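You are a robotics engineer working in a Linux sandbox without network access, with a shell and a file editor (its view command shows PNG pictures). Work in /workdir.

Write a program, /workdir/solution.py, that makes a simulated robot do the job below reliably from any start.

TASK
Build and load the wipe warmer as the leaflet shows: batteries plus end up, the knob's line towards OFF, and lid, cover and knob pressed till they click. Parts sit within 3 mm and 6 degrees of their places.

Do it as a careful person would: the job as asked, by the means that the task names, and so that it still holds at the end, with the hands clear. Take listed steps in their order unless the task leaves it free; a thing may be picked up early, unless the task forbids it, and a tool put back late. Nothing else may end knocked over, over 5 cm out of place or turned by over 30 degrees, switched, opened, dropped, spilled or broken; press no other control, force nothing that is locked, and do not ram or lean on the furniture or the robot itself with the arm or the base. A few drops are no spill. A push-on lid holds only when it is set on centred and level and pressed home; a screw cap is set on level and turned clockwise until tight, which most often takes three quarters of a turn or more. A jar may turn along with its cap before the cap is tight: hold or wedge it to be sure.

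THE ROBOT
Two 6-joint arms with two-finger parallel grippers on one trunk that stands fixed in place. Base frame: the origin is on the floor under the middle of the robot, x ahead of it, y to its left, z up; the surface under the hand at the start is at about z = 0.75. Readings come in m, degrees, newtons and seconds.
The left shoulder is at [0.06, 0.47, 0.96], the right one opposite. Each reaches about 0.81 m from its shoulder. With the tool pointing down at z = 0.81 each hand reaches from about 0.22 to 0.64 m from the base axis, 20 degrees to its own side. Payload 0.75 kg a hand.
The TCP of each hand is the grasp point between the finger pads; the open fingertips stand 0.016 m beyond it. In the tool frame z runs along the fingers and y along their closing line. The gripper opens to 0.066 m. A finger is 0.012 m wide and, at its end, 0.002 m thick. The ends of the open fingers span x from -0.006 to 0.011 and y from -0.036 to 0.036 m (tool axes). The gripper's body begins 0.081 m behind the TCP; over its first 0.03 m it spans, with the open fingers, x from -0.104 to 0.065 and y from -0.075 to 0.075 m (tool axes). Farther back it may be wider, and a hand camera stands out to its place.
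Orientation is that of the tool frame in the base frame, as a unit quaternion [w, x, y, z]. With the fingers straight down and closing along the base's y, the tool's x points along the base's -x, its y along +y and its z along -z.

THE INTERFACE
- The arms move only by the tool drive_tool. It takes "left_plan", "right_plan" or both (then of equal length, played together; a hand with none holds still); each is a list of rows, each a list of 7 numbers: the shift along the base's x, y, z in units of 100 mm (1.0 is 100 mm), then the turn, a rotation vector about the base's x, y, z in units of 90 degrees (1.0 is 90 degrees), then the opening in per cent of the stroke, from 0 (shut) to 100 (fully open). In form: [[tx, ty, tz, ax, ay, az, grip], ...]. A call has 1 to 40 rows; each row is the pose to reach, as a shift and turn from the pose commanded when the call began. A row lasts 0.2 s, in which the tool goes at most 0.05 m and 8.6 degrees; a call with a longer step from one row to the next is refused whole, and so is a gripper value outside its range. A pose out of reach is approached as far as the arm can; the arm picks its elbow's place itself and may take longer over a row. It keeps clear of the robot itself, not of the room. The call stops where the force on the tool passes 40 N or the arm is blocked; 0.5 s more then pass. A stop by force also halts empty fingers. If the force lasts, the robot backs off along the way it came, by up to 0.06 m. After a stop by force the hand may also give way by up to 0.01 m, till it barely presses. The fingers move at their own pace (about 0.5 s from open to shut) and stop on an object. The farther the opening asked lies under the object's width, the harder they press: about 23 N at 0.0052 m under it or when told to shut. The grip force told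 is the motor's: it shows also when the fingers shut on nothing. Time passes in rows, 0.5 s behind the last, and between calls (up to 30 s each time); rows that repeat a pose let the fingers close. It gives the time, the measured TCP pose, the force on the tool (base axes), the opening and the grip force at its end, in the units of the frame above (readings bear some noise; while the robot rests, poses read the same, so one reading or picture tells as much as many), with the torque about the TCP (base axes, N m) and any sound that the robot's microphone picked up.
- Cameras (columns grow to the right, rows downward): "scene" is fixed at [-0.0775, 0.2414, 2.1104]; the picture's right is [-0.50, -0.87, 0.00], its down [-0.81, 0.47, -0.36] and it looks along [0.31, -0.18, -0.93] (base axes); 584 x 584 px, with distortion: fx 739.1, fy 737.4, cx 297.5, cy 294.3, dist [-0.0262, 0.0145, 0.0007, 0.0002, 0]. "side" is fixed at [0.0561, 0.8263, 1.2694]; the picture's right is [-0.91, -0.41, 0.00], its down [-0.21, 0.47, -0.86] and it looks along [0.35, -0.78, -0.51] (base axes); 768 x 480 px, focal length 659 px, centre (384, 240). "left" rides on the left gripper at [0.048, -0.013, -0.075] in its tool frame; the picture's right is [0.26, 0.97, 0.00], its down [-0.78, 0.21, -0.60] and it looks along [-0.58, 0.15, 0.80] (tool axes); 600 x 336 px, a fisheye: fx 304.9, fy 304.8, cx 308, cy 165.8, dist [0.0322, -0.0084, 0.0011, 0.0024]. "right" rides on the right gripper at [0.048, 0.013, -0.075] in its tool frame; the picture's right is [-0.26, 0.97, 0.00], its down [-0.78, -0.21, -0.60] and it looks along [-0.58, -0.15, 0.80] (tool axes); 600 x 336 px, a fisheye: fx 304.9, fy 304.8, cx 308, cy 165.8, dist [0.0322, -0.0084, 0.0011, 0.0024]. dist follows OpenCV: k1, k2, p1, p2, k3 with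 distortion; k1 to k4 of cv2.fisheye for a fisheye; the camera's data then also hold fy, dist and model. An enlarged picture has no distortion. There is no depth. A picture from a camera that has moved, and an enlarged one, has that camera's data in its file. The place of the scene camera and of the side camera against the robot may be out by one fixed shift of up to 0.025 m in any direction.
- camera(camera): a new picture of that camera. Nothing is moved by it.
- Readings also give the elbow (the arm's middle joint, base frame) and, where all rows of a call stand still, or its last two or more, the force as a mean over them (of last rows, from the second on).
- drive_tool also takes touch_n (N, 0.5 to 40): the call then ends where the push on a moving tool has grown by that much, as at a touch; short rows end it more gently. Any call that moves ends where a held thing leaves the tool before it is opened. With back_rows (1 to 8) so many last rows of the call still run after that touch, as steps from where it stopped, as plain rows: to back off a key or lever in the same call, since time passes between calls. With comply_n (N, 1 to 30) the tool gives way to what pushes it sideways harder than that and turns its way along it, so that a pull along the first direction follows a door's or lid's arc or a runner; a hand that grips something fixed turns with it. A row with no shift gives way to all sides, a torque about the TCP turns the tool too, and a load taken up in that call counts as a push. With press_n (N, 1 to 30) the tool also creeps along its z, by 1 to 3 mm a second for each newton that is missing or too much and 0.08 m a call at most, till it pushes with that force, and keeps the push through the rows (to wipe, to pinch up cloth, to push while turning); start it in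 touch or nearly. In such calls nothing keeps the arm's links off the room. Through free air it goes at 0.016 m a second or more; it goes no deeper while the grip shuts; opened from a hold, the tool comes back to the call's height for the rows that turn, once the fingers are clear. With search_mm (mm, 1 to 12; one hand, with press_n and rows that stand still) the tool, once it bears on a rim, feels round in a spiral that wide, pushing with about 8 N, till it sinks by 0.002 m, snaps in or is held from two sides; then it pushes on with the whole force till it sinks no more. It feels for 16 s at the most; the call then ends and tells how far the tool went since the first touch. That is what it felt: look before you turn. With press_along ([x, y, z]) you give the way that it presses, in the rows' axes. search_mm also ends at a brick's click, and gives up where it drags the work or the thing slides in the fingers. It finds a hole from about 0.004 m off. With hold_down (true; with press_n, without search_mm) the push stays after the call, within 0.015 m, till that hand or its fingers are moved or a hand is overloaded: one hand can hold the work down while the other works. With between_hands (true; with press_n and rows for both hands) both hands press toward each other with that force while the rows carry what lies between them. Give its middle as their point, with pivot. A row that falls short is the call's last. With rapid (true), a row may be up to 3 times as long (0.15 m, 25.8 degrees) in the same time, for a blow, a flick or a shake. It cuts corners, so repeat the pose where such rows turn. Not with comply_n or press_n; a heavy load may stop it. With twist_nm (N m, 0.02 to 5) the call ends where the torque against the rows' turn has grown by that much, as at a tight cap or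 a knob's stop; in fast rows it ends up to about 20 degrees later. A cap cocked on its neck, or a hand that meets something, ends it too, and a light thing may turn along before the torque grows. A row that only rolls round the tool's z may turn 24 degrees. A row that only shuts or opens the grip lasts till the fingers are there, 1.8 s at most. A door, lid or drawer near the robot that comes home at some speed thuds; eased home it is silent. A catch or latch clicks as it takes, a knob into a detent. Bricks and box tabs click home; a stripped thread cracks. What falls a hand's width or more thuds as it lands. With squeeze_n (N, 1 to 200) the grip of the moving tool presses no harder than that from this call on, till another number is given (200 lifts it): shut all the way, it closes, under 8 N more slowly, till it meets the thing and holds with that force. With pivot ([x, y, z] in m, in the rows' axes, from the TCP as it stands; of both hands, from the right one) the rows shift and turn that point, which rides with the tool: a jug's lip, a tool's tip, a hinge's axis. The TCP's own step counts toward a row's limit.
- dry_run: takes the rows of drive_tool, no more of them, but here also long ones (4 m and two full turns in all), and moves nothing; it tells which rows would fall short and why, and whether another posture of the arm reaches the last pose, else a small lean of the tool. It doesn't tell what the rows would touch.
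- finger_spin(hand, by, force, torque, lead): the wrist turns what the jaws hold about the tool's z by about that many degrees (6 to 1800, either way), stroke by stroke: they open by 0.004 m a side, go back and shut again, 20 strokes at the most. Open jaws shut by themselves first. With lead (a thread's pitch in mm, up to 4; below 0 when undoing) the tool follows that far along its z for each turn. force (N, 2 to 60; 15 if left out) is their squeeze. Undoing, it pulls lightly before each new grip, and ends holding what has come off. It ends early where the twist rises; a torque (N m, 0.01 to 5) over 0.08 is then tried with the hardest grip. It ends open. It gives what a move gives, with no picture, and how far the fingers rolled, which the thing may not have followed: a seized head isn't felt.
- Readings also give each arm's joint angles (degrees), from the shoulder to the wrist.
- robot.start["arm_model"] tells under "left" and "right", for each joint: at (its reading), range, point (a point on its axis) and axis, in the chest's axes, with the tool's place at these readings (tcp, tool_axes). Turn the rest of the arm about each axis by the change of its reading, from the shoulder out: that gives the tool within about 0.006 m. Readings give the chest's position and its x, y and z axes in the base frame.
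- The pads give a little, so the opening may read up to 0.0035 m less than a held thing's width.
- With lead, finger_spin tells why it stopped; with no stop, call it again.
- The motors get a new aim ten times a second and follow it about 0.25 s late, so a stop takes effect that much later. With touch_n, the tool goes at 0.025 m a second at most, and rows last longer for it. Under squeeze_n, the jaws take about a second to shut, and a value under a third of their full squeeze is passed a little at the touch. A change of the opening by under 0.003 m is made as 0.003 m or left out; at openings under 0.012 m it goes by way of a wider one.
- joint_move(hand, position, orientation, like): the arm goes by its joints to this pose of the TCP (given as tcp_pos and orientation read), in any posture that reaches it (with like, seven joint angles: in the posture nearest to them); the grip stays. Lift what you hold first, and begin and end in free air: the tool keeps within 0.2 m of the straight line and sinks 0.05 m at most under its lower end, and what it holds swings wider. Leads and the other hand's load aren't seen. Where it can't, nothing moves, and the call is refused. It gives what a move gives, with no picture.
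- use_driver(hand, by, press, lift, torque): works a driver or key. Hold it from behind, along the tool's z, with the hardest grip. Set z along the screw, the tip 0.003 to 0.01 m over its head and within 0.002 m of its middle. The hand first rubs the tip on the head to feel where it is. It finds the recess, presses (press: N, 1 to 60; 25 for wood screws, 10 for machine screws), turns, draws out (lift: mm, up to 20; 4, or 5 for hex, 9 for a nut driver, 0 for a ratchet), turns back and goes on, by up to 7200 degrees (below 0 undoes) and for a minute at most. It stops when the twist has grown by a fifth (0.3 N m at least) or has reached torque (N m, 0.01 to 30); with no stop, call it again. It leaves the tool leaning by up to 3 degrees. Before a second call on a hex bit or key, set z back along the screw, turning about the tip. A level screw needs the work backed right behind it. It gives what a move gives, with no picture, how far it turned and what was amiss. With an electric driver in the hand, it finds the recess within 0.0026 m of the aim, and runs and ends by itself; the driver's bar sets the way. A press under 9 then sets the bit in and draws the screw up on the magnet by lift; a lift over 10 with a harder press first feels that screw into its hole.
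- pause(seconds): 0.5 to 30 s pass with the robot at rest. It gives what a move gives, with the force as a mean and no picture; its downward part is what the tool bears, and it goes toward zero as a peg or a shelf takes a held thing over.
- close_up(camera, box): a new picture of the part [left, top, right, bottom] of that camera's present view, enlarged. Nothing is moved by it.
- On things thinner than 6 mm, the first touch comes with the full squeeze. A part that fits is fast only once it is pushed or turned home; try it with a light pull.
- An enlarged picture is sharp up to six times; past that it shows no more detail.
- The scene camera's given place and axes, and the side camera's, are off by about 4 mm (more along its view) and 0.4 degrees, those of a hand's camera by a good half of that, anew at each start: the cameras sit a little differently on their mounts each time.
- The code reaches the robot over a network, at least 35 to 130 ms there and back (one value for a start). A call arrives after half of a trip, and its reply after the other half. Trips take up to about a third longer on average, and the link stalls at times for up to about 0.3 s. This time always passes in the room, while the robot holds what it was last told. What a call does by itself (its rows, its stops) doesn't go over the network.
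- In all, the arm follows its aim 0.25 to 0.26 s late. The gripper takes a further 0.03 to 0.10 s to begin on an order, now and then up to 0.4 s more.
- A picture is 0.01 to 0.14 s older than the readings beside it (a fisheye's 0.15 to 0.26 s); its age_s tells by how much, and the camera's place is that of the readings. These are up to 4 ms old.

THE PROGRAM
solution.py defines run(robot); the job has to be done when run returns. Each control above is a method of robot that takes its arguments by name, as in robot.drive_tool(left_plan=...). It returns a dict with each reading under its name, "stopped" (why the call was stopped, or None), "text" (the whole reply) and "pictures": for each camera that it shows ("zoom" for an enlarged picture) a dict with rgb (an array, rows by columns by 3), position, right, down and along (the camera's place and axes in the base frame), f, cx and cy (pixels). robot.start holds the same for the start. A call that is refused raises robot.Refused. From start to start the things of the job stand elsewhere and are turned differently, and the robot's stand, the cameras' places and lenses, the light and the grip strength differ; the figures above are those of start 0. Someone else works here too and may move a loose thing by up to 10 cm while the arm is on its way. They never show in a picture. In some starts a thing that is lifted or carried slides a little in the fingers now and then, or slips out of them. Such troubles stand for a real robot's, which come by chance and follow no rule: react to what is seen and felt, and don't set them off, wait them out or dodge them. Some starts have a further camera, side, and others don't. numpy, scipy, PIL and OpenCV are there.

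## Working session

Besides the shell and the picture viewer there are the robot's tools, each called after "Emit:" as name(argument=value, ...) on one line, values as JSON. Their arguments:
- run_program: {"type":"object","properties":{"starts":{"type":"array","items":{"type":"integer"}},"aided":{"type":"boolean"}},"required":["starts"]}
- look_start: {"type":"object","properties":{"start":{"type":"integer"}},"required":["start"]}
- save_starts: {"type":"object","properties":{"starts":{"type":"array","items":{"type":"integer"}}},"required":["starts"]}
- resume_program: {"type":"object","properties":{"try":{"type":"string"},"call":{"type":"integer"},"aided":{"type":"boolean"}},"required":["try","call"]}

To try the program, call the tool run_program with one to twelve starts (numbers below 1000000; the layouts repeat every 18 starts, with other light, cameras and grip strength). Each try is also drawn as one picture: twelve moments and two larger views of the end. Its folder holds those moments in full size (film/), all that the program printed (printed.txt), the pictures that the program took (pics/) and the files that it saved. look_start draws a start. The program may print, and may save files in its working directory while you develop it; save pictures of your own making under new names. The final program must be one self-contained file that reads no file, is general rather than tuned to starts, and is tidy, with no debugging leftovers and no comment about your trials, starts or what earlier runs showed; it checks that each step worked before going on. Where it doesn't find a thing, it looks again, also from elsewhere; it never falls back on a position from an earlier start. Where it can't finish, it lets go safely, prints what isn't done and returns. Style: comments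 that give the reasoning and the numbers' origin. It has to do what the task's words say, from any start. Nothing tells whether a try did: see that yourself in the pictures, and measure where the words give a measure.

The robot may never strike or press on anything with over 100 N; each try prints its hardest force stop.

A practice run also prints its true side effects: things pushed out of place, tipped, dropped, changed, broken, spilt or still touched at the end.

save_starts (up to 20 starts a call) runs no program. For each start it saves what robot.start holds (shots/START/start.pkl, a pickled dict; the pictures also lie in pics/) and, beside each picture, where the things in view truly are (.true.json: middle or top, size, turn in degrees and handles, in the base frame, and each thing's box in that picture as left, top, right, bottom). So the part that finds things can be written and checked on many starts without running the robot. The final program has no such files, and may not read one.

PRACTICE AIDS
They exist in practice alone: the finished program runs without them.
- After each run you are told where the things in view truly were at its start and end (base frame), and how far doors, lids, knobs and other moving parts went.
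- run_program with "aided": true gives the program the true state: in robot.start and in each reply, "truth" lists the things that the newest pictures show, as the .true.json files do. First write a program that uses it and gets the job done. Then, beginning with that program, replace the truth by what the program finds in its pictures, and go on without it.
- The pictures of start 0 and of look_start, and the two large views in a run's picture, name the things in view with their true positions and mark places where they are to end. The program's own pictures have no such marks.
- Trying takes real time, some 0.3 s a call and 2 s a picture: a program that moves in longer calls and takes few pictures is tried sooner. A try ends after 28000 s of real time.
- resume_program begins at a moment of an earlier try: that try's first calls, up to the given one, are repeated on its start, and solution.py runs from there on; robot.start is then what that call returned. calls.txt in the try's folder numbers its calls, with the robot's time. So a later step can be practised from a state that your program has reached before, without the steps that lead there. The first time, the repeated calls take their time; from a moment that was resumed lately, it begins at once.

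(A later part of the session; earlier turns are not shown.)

```bash
cd /workdir && ls && wc -l src/*.py && cat build.sh && cat src/k_plan.py
```

```text
bak
build.sh
explib.py
geo.py
mont.py
old
pics
runs
rv.py
shots
solution.py
src
start0
stats.py
sub.py
tmp
truth18.pkl
    95 src/a_base.py
   136 src/b_shape.py
   215 src/c_parts.py
   171 src/d_vision.py
   120 src/e_search.py
    89 src/g_kin.py
    68 src/h_hand.py
   213 src/i_arm.py
   150 src/j_bench.py
   227 src/k_plan.py
    85 src/l_calibrate.py
   276 src/m_transfer.py
   213 src/p_job.py
    75 src/z_dev.py
  2133 total
#!/bin/bash
# build.sh [final]
cd /workdir
if [ "$1" = final ]; then cat src/[a-y]_*.py | grep -v '#DEV' > solution.py; else cat src/[a-z]_*.py > solution.py; fi
python3 -c "import solution" 


# ----------------------------------------------------------------------------
# Choosing the arm and the grasp. The housing stands at the edge of both arms'
# reach, and a tool that leans outwards reaches farther. It can lean only about
# the fingers' closing line, for a gripped part squares itself to the pads.
# ----------------------------------------------------------------------------

LEANS = np.arange(-50, 51, 2.5)
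LEAN_COSTS = (LEANS / 14) ** 2


@dataclass
class Grasp:
    arm: Arm
    pose: np.ndarray      # the tool in the part's frame
    width: float
    cost: float
    twist: float = 0.0    # the part's turn against its seat; its symmetry makes that the same


def cramp(spare):
    """The cost of little spare room."""
    return np.where(spare > 0, np.maximum(0, 1 - spare / 8) ** 2, np.inf)


class Choices:
    """All the grasps of a part, with what they cost where it lies and at its seat."""

    def __init__(self, bench, arms, part, seat, assembly):
        kind = part.kind
        self.arms, self.part = arms, part
        self.grips = np.array([(direction + flip, width) for direction, width in kind.grips for flip in (0, 180)])
        self.poses = np.array([[grasp_pose(kind.tips * UP, direction, lean) for lean in LEANS]
                               for direction in self.grips[:, 0]])
        self.over_seat = seat @ shift(z=kind.mouth + 4) @ self.poses
        self.at_seat = LEAN_COSTS + cramp(np.array([
            room(seat @ shift(z=kind.drop) @ poses, width + 2 * PARTING_GAP, [(assembly, np.eye(4))])
            for poses, width in zip(self.poses, self.grips[:, 1])]))
        at_part = cramp(np.array([
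            room(part.pose @ poses, min(FULL_OPENING, width + 2 * FINGER_GAP), bench.obstacles(part))
            for poses, width in zip(self.poses, self.grips[:, 1])]))
        self.twists = self.grips[:, None, 0] - self.grips[:, 0]
        same = np.abs(wrap(self.twists, kind.symmetry)) < 1
        # By arm, grip at the seat, grip where the part lies, and lean.
        self.picking = np.array([
            np.where(same[..., None], arm.chain.strain(shift(z=10) @ part.pose @ self.poses) + at_part, np.inf)
            for arm in arms])

    def costs(self, housings):
        """Cost of the whole step, by pose of the housing, arm, grip at the seat, and lean."""
        costs = np.tile(self.picking.min(2) + self.at_seat, (len(housings), 1, 1, 1))
        for side, arm in enumerate(self.arms):
            possible = np.isfinite(costs[0, side])
            costs[:, side, possible] += arm.chain.strain(housings[:, None] @ self.over_seat[possible])
        return costs

    def least(self, housings):
        """The least cost for each pose of the housing, worked out in batches to spare memory."""
        batches = np.array_split(housings, len(housings) // 200 + 1)
        return np.concatenate([self.costs(batch).min((1, 2, 3)) for batch in batches])

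    def best(self, housing, whim):
        """The best grasp. After a failure some whim, in units of cost, brings up another one."""
        costs = self.costs(housing[None])[0]
        chance = whim * np.random.default_rng(whim).random(costs.shape)
        side, at_seat, lean = np.unravel_index((costs + chance).argmin(), costs.shape)
        at_part = self.picking[side, at_seat, :, lean].argmin()
        return Grasp(self.arms[side], self.poses[at_part, lean], self.grips[at_part, 1],
                     costs[side, at_seat, lean], self.twists[at_seat, at_part])


def choices_ahead(bench, arms, steps):
    """The choices for each of these steps whose part has been found; the easier of two twins goes first."""
    assembly, parts, ahead = copy.deepcopy(bench.housing.kind.shape), list(bench.parts), []
    for kind, seat in steps:
        twins = [Choices(bench, arms, part, seat, assembly) for part in parts if part.kind is kind]
        if twins:
            ahead.append(min(twins, key=lambda choices: choices.least(bench.housing.pose[None])[0]))
            parts.remove(ahead[-1].part)
        assembly.add(kind.shape, seat[:3, 3])
    return ahead


def plan_righting(bench, arms, part):
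    """A grasp of a toppled part, and a free place on a tray to stand it on.

    The hand leans one way to take it and the other way to set it down. If it
    can't get at the part so, the place is one to lay it on from which it can.
    """
    kind, others = part.kind, bench.obstacles(part)
    width = kind.grips[0][1]
    poses = np.array([grasp_pose(kind.tips * UP, flip, lean) for flip in (0, 180) for lean in range(-110, 111, 10)])
    spots = np.array([apply(tray.pose, (x, y, TRAY_FLOOR)) for tray in bench.trays
                      for x in range(-80, 81, 40) for y in range(-90, 91, 45)]).reshape(-1, 3)
    for shape, pose in bench.obstacles(part, bench.table, *bench.trays):
        spots = spots[shape.distance(apply(inv(pose), spots)) > 55]
    standing = [flat(*spot, yaw) for spot in spots for yaw in range(0, 360, 30)]
    lying = [place @ kind.toppled[0] for place in standing]
    if not standing:
        raise Trouble(f"there is no room to stand the {kind.name} up")

    def costs(places):
        """By place, arm and grasp."""
        return np.array([[arm.chain.strain(shift(z=10) @ tools) for arm in arms]
                         + 3 * cramp(room(tools, width + 2 * FINGER_GAP, others)) + 5 * (1 + tools[:, 2, 2])
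                         for tools in np.array(places)[:, None] @ poses])

    taking, up, down = costs([part.pose]), costs(standing), costs(lying)
    afterwards = 4 + (down + up.min(0)).min((1, 2))
    ways = norm(np.array(standing + lying)[:, :3, 3] - part.pose[:3, 3]) / 300
    total = taking + np.concatenate([up, down + afterwards[:, None, None]]) + ways[:, None, None]
    place, side, grasp = np.unravel_index(total.argmin(), total.shape)
    if np.isinf(total.min()):
        raise Trouble(f"neither arm can stand the {kind.name} up")
    return Grasp(arms[side], poses[grasp], width, total.min()), (standing + lying)[place]


# ----------------------------------------------------------------------------
# Where leaning is not enough, the housing is slid nearer. It is too heavy to
# lift, so it goes along the table, between the trays.
# ----------------------------------------------------------------------------

SLIDE_STEP = np.array([10.0, 10.0, 5.0])       # of the grid of x, y and yaw
SLIDE_COST = 5.0                               # for each taking hold of the housing
SLIDE_LAG = 20.0                               # degrees that the housing may trail a turning hand
FRICTION_RADIUS = 115.0                        # the housing bears on its corners


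def handholds(to_come):
    """The grips for sliding the housing: fingertips' spot, closing direction, width and lever.

    The lever is the twist that the grip can give, divided by the 8 N that
    sliding takes. On a wall it is short, for twisting pries the fingers open.
    """
    holds = [((CONTROL_X, 20, RIM_Z + 1.5), 0, 36.0, 45.0)] if COVER in to_come else []
    if LID in to_come:
        wall = 8.4 if TUB in to_come else 11.4    # once the tub is in, its wall is gripped too
        holds += [((CAVITY_X + x, side * (58 - wall / 2), 53), 90, wall, 25.0)
                  for x in (-WELL_X, WELL_X) for side in (-1, 1)]
        holds += [((wall / 2 - 113, 0, 53), 0, wall, 25.0)]
    return holds


def lever_needed(poses, moves, spot):
    """The twist, over the sliding force, with which a grip at the spot has to guide these small moves."""
    arm = poses[:, :2, :3] @ spot
    swing = moves[:, 2] * RAD * FRICTION_RADIUS
    moment = FRICTION_RADIUS * swing - (arm[:, 0] * moves[:, 1] - arm[:, 1] * moves[:, 0])
    return np.abs(moment) / np.hypot(norm(moves[:, :2]), swing)


def free_places(bench):
    """Grid cells, poses and tightness of the housing's possible places; the first is its present one.

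    The table's edge is not looked for: the housing keeps within the ground
    that the trays and the housing itself prove to be table.
    """
    cells = np.mgrid[-20:21, -16:17, -30:31].reshape(3, -1).T
    cells = cells[np.argsort(norm(cells))]
    housing = bench.housing.pose
    turns = np.array([flat(*housing[:3, 3], yaw_of(housing) + k * SLIDE_STEP[2]) for k in range(-30, 31)])
    poses = turns[cells[:, 2] + 30]
    poses[:, :2, 3] += cells[:, :2] * SLIDE_STEP[:2]

    def footprint(shape, step):
        return np.insert(outline(*shape.size[:2], 0, step)[0], 2, 5, axis=1)

    def corners(thing):
        return np.array([(x, y, 0) for x in (-0.5, 0.5) for y in (-0.5, 0.5)]) * thing.kind.shape.size

    def placed(points):
        return points @ np.swapaxes(poses[:, :3, :3], 1, 2) + poses[:, None, :3, 3]

    ground = np.vstack([apply(thing.pose, corners(thing)) for thing in bench.trays + [bench.housing]])
    borders = ConvexHull(ground[:, :2]).equations
    spare = 20 - (placed(corners(bench.housing))[..., :2] @ borders[:, :2].T + borders[:, 2]).max((1, 2))
    cells, poses, spare = cells[spare > 0], poses[spare > 0], spare[spare > 0]
    rim = placed(np.vstack([corners(bench.housing), footprint(HOUSING.shape, 25)]))
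    free = np.ones(len(cells), bool)
    for thing in bench.leaflets + bench.trays + bench.parts:
        level = levelled(thing.pose, 0)
        extent = apply(inv(level) @ thing.pose, thing.kind.shape.edges[:, :3])[:, :2]
        own = apply(inv(level), rim)[..., :2]
        gap = norm(own - np.clip(own, extent.min(0), extent.max(0))).min(1)
        free[1:] &= gap[1:] >= np.clip(gap[0], 1, 10)
        spare = np.minimum(spare, gap)
    return cells[free], poses[free], 1 - np.minimum(spare[free], 25) / 25


def plan_slide(bench, arms, ahead, whim):
    """The grasp and the housing's poses for the first stretch of the most useful slide, if any is worth it.

    The graph has one layer of places for the housing left alone and one for each grasp.
    """
    cells, poses, tight = free_places(bench)
    to_come = [choices.part.kind for choices in ahead]
    # From the last step backwards: what the rest of the job costs at each place, later slides allowed.
    later = 0.0
    for k in reversed(range(len(ahead))):
        rest = np.minimum(ahead[k].least(poses), 60) + later
        later = np.minimum(rest, rest.min() + 4 * SLIDE_COST) if handholds(to_come[k:]) else rest
    a, b = cKDTree(cells).query_pairs(2.3, output_type="ndarray").T
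    moves = (cells[b] - cells[a]) * SLIDE_STEP
    lengths = norm(moves / (80, 80, 20)) * (1 + tight[a] + tight[b])
    grasps, links, count, chance = [None], [], len(cells), np.random.default_rng(whim)
    for spot, direction, width, lever in handholds(to_come):
        guided = lever_needed(poses[a], moves, spot) < lever
        for arm, flip, lean in product(arms, (0, 180), (-30, -15, 0, 15, 30)):
            before, pose, after = (grasp_pose(spot, direction + flip + lag, lean) for lag in (-SLIDE_LAG, 0, SLIDE_LAG))
            if room(shift(z=2) @ poses[0] @ pose, width + 2 * FINGER_GAP, bench.obstacles()) < 0:
                continue
            reached = np.isfinite(arm.chain.strain(poses[:, None] @ shift(z=15) @ [before, after]).sum(1))
            layer, kept, ends = count * len(grasps), guided & reached[a] & reached[b], np.flatnonzero(reached)
            grasps.append(Grasp(arm, pose, width, SLIDE_COST + (lean / 25) ** 2 + whim * chance.random()))
            links += [(lengths[kept], layer + a[kept], layer + b[kept]),
                      (np.full(len(ends), grasps[-1].cost / 2), ends, layer + ends)]
    if not links:
        return None
    costs, starts, ends = map(np.concatenate, zip(*links))
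    graph = coo_matrix((costs, (starts, ends)), shape=(count * len(grasps),) * 2)
    way, previous = dijkstra(graph, directed=False, indices=0, return_predecessors=True)
    node, stretch = (rest + way[:count] + tight).argmin(), []
    while node > 0:
        stretch = [node] + stretch if node >= count else []
        node = previous[node]
    return (grasps[stretch[0] // count], poses[np.array(stretch[1:]) % count]) if stretch else None
```

```bash
cd /workdir && cat src/g_kin.py src/h_hand.py src/i_arm.py
```

```text
# ----------------------------------------------------------------------------
# The arm's kinematics. Joints: base, shoulder, elbow, roll, pitch, spin.
# ----------------------------------------------------------------------------

DOWN = turn(y=180)                 # fingers straight down, closing along the base's y
JOINT_AXES = (2, 1, 1, 2, 1, 2)    # each joint's axis in its own link's frame
# Shoulder to wrist is 606 mm at full stretch. These leave the elbow bent by 30, 20 and 15 degrees.
EASY_STRETCH = 585.0
WORK_STRETCH = 597.0
FREE_STRETCH = 601.0
MOST_SPIN = 162.0                  # the joint ends at 175, and its reading may be 6 out


class Chain:
    """Forward and inverse kinematics, with the link lengths of the robot's arm model."""

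    def __init__(self, start, side):
        model = start["arm_model"][side]
        point = np.array(model["point"] + [model["tcp"]]) * 1000
        self.shoulder = np.round(np.array(start["chest position"]) * 1000 + point[1])
        self.upper = norm(point[3] - point[1])
        self.fore = norm(point[5] - point[3])
        self.hand = norm(point[7] - point[5])
        # The upper arm is cranked: its line leans by this much at a reading of 0.
        rise = point[3] - point[1]
        ahead = np.cross(model["axis"][1], UP)
        self.crank = np.arctan2(rise @ ahead, rise[2]) / RAD - model["at"][1]
        # The left arm reads its base, roll and spin joints the other way round.
        mirror = np.sign(model["axis"][0][2])
        self.signs = np.array([mirror, 1, 1, mirror, 1, mirror])
        elbow = self.upper * np.array([np.sin(self.crank * RAD), 0, np.cos(self.crank * RAD)])
        self.links = [self.shoulder, np.zeros(3), elbow, self.fore * UP, np.zeros(3), np.zeros(3)]

    def frames(self, joints):
        """The frames of the six joints and of the tool."""
        pose, frames = np.eye(4), []
        for link, axis, angle in zip(self.links, JOINT_AXES, joints):
            pose = pose @ shift(*link) @ turn(*np.eye(3)[axis] * angle)
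            frames.append(pose)
        return frames + [pose @ shift(z=self.hand)]

    def tool(self, joints):
        return self.frames(joints)[-1]

    def jacobian(self, joints):
        """The tool's shift (mm) and turn (degrees) for a degree of each joint."""
        *frames, tool = self.frames(joints)
        axes = np.array([frame[:3, axis] for frame, axis in zip(frames, JOINT_AXES)])
        levers = tool[:3, 3] - np.array([frame[:3, 3] for frame in frames])
        return np.hstack([np.cross(axes, levers) * RAD, axes]).T

    def wrist(self, tool):
        """The wrist's place, seen from the shoulder."""
        return tool[..., :3, 3] - self.hand * tool[..., :3, 2] - self.shoulder

    def solve(self, tool):
        """Joint angles for tool poses (elbow up, wrist bent down); stretched if out of reach."""
        wrist = self.wrist(tool)
        cosine = (norm(wrist) ** 2 - self.upper ** 2 - self.fore ** 2) / (2 * self.upper * self.fore)
        bend = np.arccos(np.clip(cosine, -1, 1))
        lean = np.arctan2(norm(wrist[..., :2]), wrist[..., 2]) - np.arctan2(
            self.fore * np.sin(bend), self.upper + self.fore * np.cos(bend))
        out = unit(wrist * (1, 1, 0))
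        along = out * np.sin(lean + bend)[..., None] + UP * np.cos(lean + bend)[..., None]
        left = np.cross(UP, out)
        rest = np.stack([np.cross(left, along), left, along], -2) @ tool[..., :3, :3]
        angles = np.stack([np.arctan2(out[..., 1], out[..., 0]), lean, bend,
                           np.arctan2(rest[..., 1, 2], rest[..., 0, 2]),
                           np.arccos(np.clip(rest[..., 2, 2], -1, 1)),
                           np.arctan2(rest[..., 2, 1], -rest[..., 2, 0])], -1)
        return angles / RAD + (0, -self.crank, self.crank, 0, 0, 0)

    def strain(self, tool):
        """How awkward tool poses are: 0 at ease, 2 or 3 at a limit, infinite beyond it."""
        stretch = norm(self.wrist(tool))
        joints = self.solve(tool)
        shoulder, pitch, spin = joints[..., 1], joints[..., 4], np.abs(joints[..., 5]) / MOST_SPIN
        within = (200 < stretch) & (stretch < WORK_STRETCH) & (20 < pitch) & (pitch < 115) & (shoulder < 66)
        cost = np.exp(np.minimum(stretch - EASY_STRETCH, 20) / 7) / 2
        cost += spin ** 2 + spin ** 16 + (joints[..., 3] / 90) ** 4
        return np.where(within & (spin < 1), cost, np.inf)

    def within_reach(self, tool):
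        """The pose, drawn in level towards the shoulder as far as need be."""
        wrist = self.wrist(tool)
        excess = norm(wrist[:2]) - np.sqrt(FREE_STRETCH ** 2 - wrist[2] ** 2)
        return shift(*-max(0.0, excess) * unit(wrist[:2])) @ tool


# ----------------------------------------------------------------------------
# The hand, in the tool frame. The fingers were measured in the hand cameras'
# pictures; the rest follows the robot's description.
# ----------------------------------------------------------------------------

FULL_OPENING = 66.0
TIP = np.array([4.3, 0.0, 16.0])     # midway between the fingertips
TIP_WIDTH = 9.4
FINGER_GAP = 8.0                     # each finger's distance from a thing before it is gripped
PARTING_GAP = 3.5                    # and after it is let go


def finger_points(profile, opening):
    """Points (x, depth behind the inner face, z) on both fingers. The inner faces toe in."""
    x, depth, z = np.array(profile, float).T
    y = opening / 2 + depth + 0.11 * (TIP[2] - z)
    return np.array([np.column_stack([x, side * y, z]) for side in (-1, 1)])


# A finger is a wedge, which stands on a rounded root.
WEDGE = [(-0.4, 0, 16), (9, 0, 16), (-0.4, 2.8, 16), (9, 2.8, 16),
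         (-20, 0, -38), (20.3, 0, -38), (-20, 20, -38), (20.3, 20, -38)]
ROOT = [(x, depth, z) for depth in (0, 22)
        for x, z in ((-20, -38), (20.3, -38), (27.5, -46), (29, -51), (10, -70), (-34, -70))]
# The crisp lines of a finger: its end, its two flanks and the window in it.
FINGER_LINES = [((9, 0, 16), (-0.35, 0, 16)), ((-0.35, 0, 16), (-14.75, 0, -24)),
                ((9, 2.83, 16), (16, 14, -19)), ((3.14, 0, -0.9), (6.74, 0, -20.9)),
                ((3.14, 0, -0.9), (-3.86, 0, -20.9))]


def finger_shape(opening):
    shape = Shape((0, 0, 0), step=1.2)
    for line in FINGER_LINES:
        for start, end in finger_points(line, opening):
            shape.line(start, end)
    return shape


def hand_points(opening):
    """Points on the hand's underside, and the room to be kept round each."""
    wedge = np.array(WEDGE, float)
    rungs = [wedge[:4] + share * (wedge[4:] - wedge[:4]) for share in (0, 0.15, 0.35, 0.6, 1)]
    fingers = finger_points(np.vstack(rungs + [ROOT]), opening).reshape(-1, 3)
    camera = [(x, y, -68) for x in (35, 50, 66) for y in (-30, -15, 0, 15, 30)]
    rail = [(x, y, -81) for x in (-25, 0, 25) for y in (-75, -55, -35, 35, 55, 75)]
    bracket = [(x, y, -94) for x in (-108, -88, -68, -48) for y in (-30, 0, 30)]
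    body = np.array(camera + rail + bracket, float)
    return np.vstack([fingers, body]), np.repeat([0.5, 6.0], [len(fingers), len(body)])


def grasp_pose(spot, direction, lean):
    """The tool with its tips at a spot, closing along a direction and leaning about that line."""
    pads = shift(*spot + 3 * UP) @ turn(z=direction - 90) @ DOWN
    return pads @ turn(y=lean) @ shift(*3 * UP - TIP)


def room(tools, opening, obstacles):
    """The least spare room of the hand at each tool pose, among (shape, pose) obstacles."""
    points, margins = hand_points(opening)
    spare = np.full(tools.shape[:-2], 50.0)
    for shape, pose in obstacles:
        own = inv(pose) @ tools
        if norm(own[..., :2, 3]).min() < norm(shape.size[:2]) / 2 + 170:
            spots = points @ np.swapaxes(own[..., :3, :3], -1, -2) + own[..., None, :3, 3]
            spare = np.minimum(spare, (shape.distance(spots) - margins).min(-1))
    return spare


# ----------------------------------------------------------------------------
# One arm. Its poses are the true ones: the readings corrected by the joints'
# offsets, which are found anew from the hand camera's pictures.
# ----------------------------------------------------------------------------

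WIDE_BOX = [60, 0, 540, 160]       # of a hand camera's picture: the fingers and all that is under them
STIFFNESS = np.array([45, 220, 220, 15, 50, 8]) * RAD     # N m a degree, from pressing on a table
ROW_MM, ROW_DEGREES = 34.0, 6.0    # under the limits of 50 and 8.6, with room for the slack


def slack(radius):
    """Where friction leaves each joint against its aim after moving up (first row) or down.

    The shoulder bears the arm's weight, so its share grows with the tool's distance.
    """
    far = (radius - 350) / 200
    return np.array([[-0.28, 0.28 + 0.27 * far, 0.0, -0.16, -0.1, -0.22],
                     [0.3, 1.42 + 0.75 * far, 0.93, 0.18, 0.17, 0.33]])


class Arm:
    def __init__(self, robot, side):
        self.robot, self.side = robot, side
        self.chain = Chain(robot.start, side)
        self.offsets = np.zeros(6)
        self.slack_error = np.zeros((2, 6))
        self.opening = FULL_OPENING        # as asked for; width is as read
        self.heard = ""
        self.read(robot.start)
        self.command, self.adrift = self.chain.tool(self.joints), True     # adrift: the command is a guess
        self.given_mount = inv(self.command) @ camera_pose(robot.start["pictures"][side])
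        self.mount = self.given_mount
        # Over the robot's own platform the arm hides nothing and is clear of the other one.
        # The way there leads through the gate, round the arm's own base.
        inward = -np.sign(self.chain.shoulder[1])
        self.rest = flat(*self.chain.shoulder + (-80, 225 * inward, 60), 110 * inward) @ DOWN
        self.gate = flat(*self.chain.shoulder + (190, 215 * inward, 40), 48 * inward) @ DOWN

    def read(self, reply):
        joints = np.array(reply[self.side + "_joint angles"])[[0, 1, 3, 4, 5, 6]] * self.chain.signs
        # The angles are rounded to 0.1 degree, or 1 mm; the tool's place is read ten times finer.
        miss = np.array(reply[self.side + "_tcp_pos"]) * 1000 - self.chain.tool(joints)[:3, 3]
        self.joints = joints + np.linalg.pinv(self.chain.jacobian(joints)[:3]) @ miss
        self.width = reply[self.side + "_grip_width"] * 1000
        self.force = np.array(reply[self.side + "_wrist_force"], float)

    @property
    def tool(self):
        return self.chain.tool(self.joints + self.offsets)

    def send(self, aims):
        """Play rows of joint aims. Rows count from the pose last commanded, so that is kept."""
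        for first in range(0, len(aims), 40):
            poses = [self.chain.tool(aim) for aim in aims[first:first + 40]]
            rows = [[*map(float, between(self.command, pose) / np.repeat([100, 90], 3)),
                     float(100 * self.opening / FULL_OPENING)] for pose in poses]
            try:
                reply = self.robot.drive_tool(**{self.side + "_plan": rows})
            except self.robot.Refused as refusal:
                raise Trouble(f"a move was refused: {refusal}") from refusal
            self.read(reply)
            self.heard += "".join(line for line in reply["text"].splitlines() if line.startswith("heard"))
            self.command = poses[-1]
            if reply["stopped"] or "commanded pose is now the measured" in reply["text"]:
                self.command, self.adrift = self.chain.tool(self.joints), True
            if reply["stopped"]:
                raise Trouble(reply["stopped"])

    def follow(self, path, push=0.0, free=True):
        """Go through the poses, each joint aimed ahead by its friction, bearing down by push (N)."""
        wanted = np.vstack([self.joints, self.chain.solve(np.array(path)) - self.offsets])
        count = len(wanted)
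        aims = []
        for k, (joints, load) in enumerate(zip(wanted, np.broadcast_to(push, count))):
            travel = wanted[min(k + 2, count - 1)] - wanted[max(k - 3, 0)]
            way = np.clip(travel / 0.12, -1, 1)
            share = np.array([1 + way, 1 - way]) / 2
            radius = norm(self.chain.tool(joints)[:2, 3] - self.chain.shoulder[:2])
            torque = -load * self.chain.jacobian(joints)[2] / RAD / 1000
            aims.append(joints - (share * (slack(radius) + self.slack_error)).sum(0) + torque / STIFFNESS)
        self.send(self.lead_in(aims[0]) + aims[1:] + aims[-1:])
        if free:
            self.slack_error += 0.2 * share * np.clip(self.joints - wanted[-1], -0.4, 0.4)

    def haul(self, goal):
        """Drag a load. The soft joints pull only by trailing their aims, so most of that lead is kept."""
        lead = self.chain.solve(self.command) - self.joints
        self.send(self.lead_in(self.chain.solve(self.chain.within_reach(goal)) - self.offsets + 0.9 * lead, 7))

    def lead_in(self, aim, pace=ROW_MM):
        """Rows from the present command to this aim."""
        step = between(self.command, self.chain.tool(aim))
        count = int(max(norm(step[:3]) / pace, norm(step[3:]) / ROW_DEGREES)) + 1
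        return list(np.linspace(self.chain.solve(self.command), aim, count + 1)[1:])

    def line(self, start, end, pace=ROW_MM):
        """Poses along a straight line, eased in and out. The wrist turns the way its joints allow."""
        first, last = self.chain.solve(start), self.chain.solve(end)
        shares = np.linspace(0, 1, 9)
        samples = [self.chain.tool(first + share * (last - first)) for share in shares]
        turning = 8 * max(norm(between(a, b)[3:]) for a, b in zip(samples, samples[1:]))
        length = max(norm(end[:3, 3] - start[:3, 3]) / pace, turning / ROW_DEGREES)
        speeds = np.array([0.4] + [1.0] * int(np.ceil(length - 0.8)) + [0.4])
        path = []
        for share in np.cumsum(speeds) / speeds.sum():
            pose = self.chain.tool(first + share * (last - first))
            pose[:3, 3] = start[:3, 3] + share * (end[:3, 3] - start[:3, 3])
            path.append(self.chain.within_reach(pose))
        return path

    def go(self, *poses, pace=ROW_MM, **options):
        stops = [self.tool] + [self.chain.within_reach(pose) for pose in poses]
        self.follow([pose for a, b in zip(stops, stops[1:]) for pose in self.line(a, b, pace)], **options)

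    @property
    def parked(self):
        return norm(between(self.tool, self.rest)[:3]) < 80

    def raised(self, pose, level):
        """The pose with its fingertips brought up to a level, as a list; empty if they are there already."""
        rise = level - apply(pose, TIP)[2]
        return [shift(z=rise) @ pose] if rise > 4 else []

    def travel(self, goal, level):
        """Up to a level, across and down."""
        first = [self.gate] if self.parked else self.raised(self.tool, level)
        self.go(*first, *self.raised(goal, level), goal)

    def park(self, level):
        if not self.parked:
            self.go(*self.raised(self.tool, level), self.gate, self.rest)

    def settle(self, pose, point, tolerance, tries=4):
        """Correct the pose until a point of the tool frame is within tolerance; height counts half."""
        for attempt in range(tries + 1):
            miss = (apply(self.tool, point) - apply(pose, point)) * (1, 1, 0.5)
            if norm(miss) < tolerance or attempt == tries:
                return norm(miss)
            self.go(pose)

    def grip(self, opening):
        """Move the fingers; at 0 they squeeze whatever is between them."""
        self.opening = min(opening, FULL_OPENING)
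        self.send([self.chain.solve(self.command)] * 2)

    def straddle(self, above, goal, width):
        """Come down the last stretch with the fingers either side of a thing."""
        self.opening = min(FULL_OPENING, width + 2 * FINGER_GAP)
        self.go(above, goal, pace=10)
        if self.settle(goal, TIP, 1.5, tries=2) > 3.5:
            raise Trouble("the fingers did not get to their place")

    def seize(self, width):
        self.grip(0)
        if not self.holds(width):
            raise Trouble(f"the fingers closed to {self.width:.1f} mm, not to {width:.1f}")

    def holds(self, width):
        """The pads give by up to 3.5 mm."""
        return self.opening == 0 and -3.6 < self.width - width < 2.5

    def release(self, rise):
        """Take the load off, open a little and go up."""
        self.follow([self.tool] * 2, free=False)
        self.grip(self.width + 1.5 + 2 * PARTING_GAP)
        self.go(shift(z=rise) @ self.tool, pace=10)

    def press(self, pushes, enough):
        """Bear down harder and harder until enough() is true; tell whether it came true."""
        for push in pushes:
            if enough():
                break
            try:
                self.follow([self.tool] * 3, push=push, free=False)
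            except Trouble:
                break
            dev(None, 'push', None, push, self.force, self.width)  #DEV
        return enough()

    def clicked(self):
        return any(sound in self.heard for sound in ("click", "snap"))

    def go_to_rest(self):
        """A move by the joints to the resting pose also makes the commanded pose known."""
        try:
            reply = self.robot.joint_move(
                hand=self.side, position=list(map(float, self.rest[:3, 3] / 1000)),
                orientation=list(map(float, np.roll(Rotation.from_matrix(self.rest[:3, :3]).as_quat(), 1))),
                like=list(map(float, np.insert(self.chain.solve(self.rest) * self.chain.signs, 2, 0))))
        except self.robot.Refused:
            self.go(self.rest)
        else:
            self.read(reply)
            self.adrift = bool(reply["stopped"])
            self.command = self.chain.tool(self.joints) if self.adrift else self.rest

    def look(self, box=WIDE_BOX):
        """The hand camera's view, taken at rest, with the fingers masked."""
        for _ in range(3):
            picture = self.robot.close_up(camera=self.side, box=box)["pictures"]["zoom"]
            drift = between(self.chain.tool(self.joints) @ self.given_mount, camera_pose(picture))
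            if norm(drift * np.repeat([1, 2], 3)) < 1.0:
                break
            self.read(self.robot.pause(seconds=0.5))
        view = View(picture, self.tool @ self.mount)
        for profile in (WEDGE, ROOT):
            for finger in finger_points(profile, self.width):
                hull = cv2.convexHull(view.project(apply(self.tool, finger))[0].round().astype(np.int32))
                cv2.fillConvexPoly(view.free, hull, 0)
                cv2.polylines(view.free, [hull], True, 0, 9)
        return view
```

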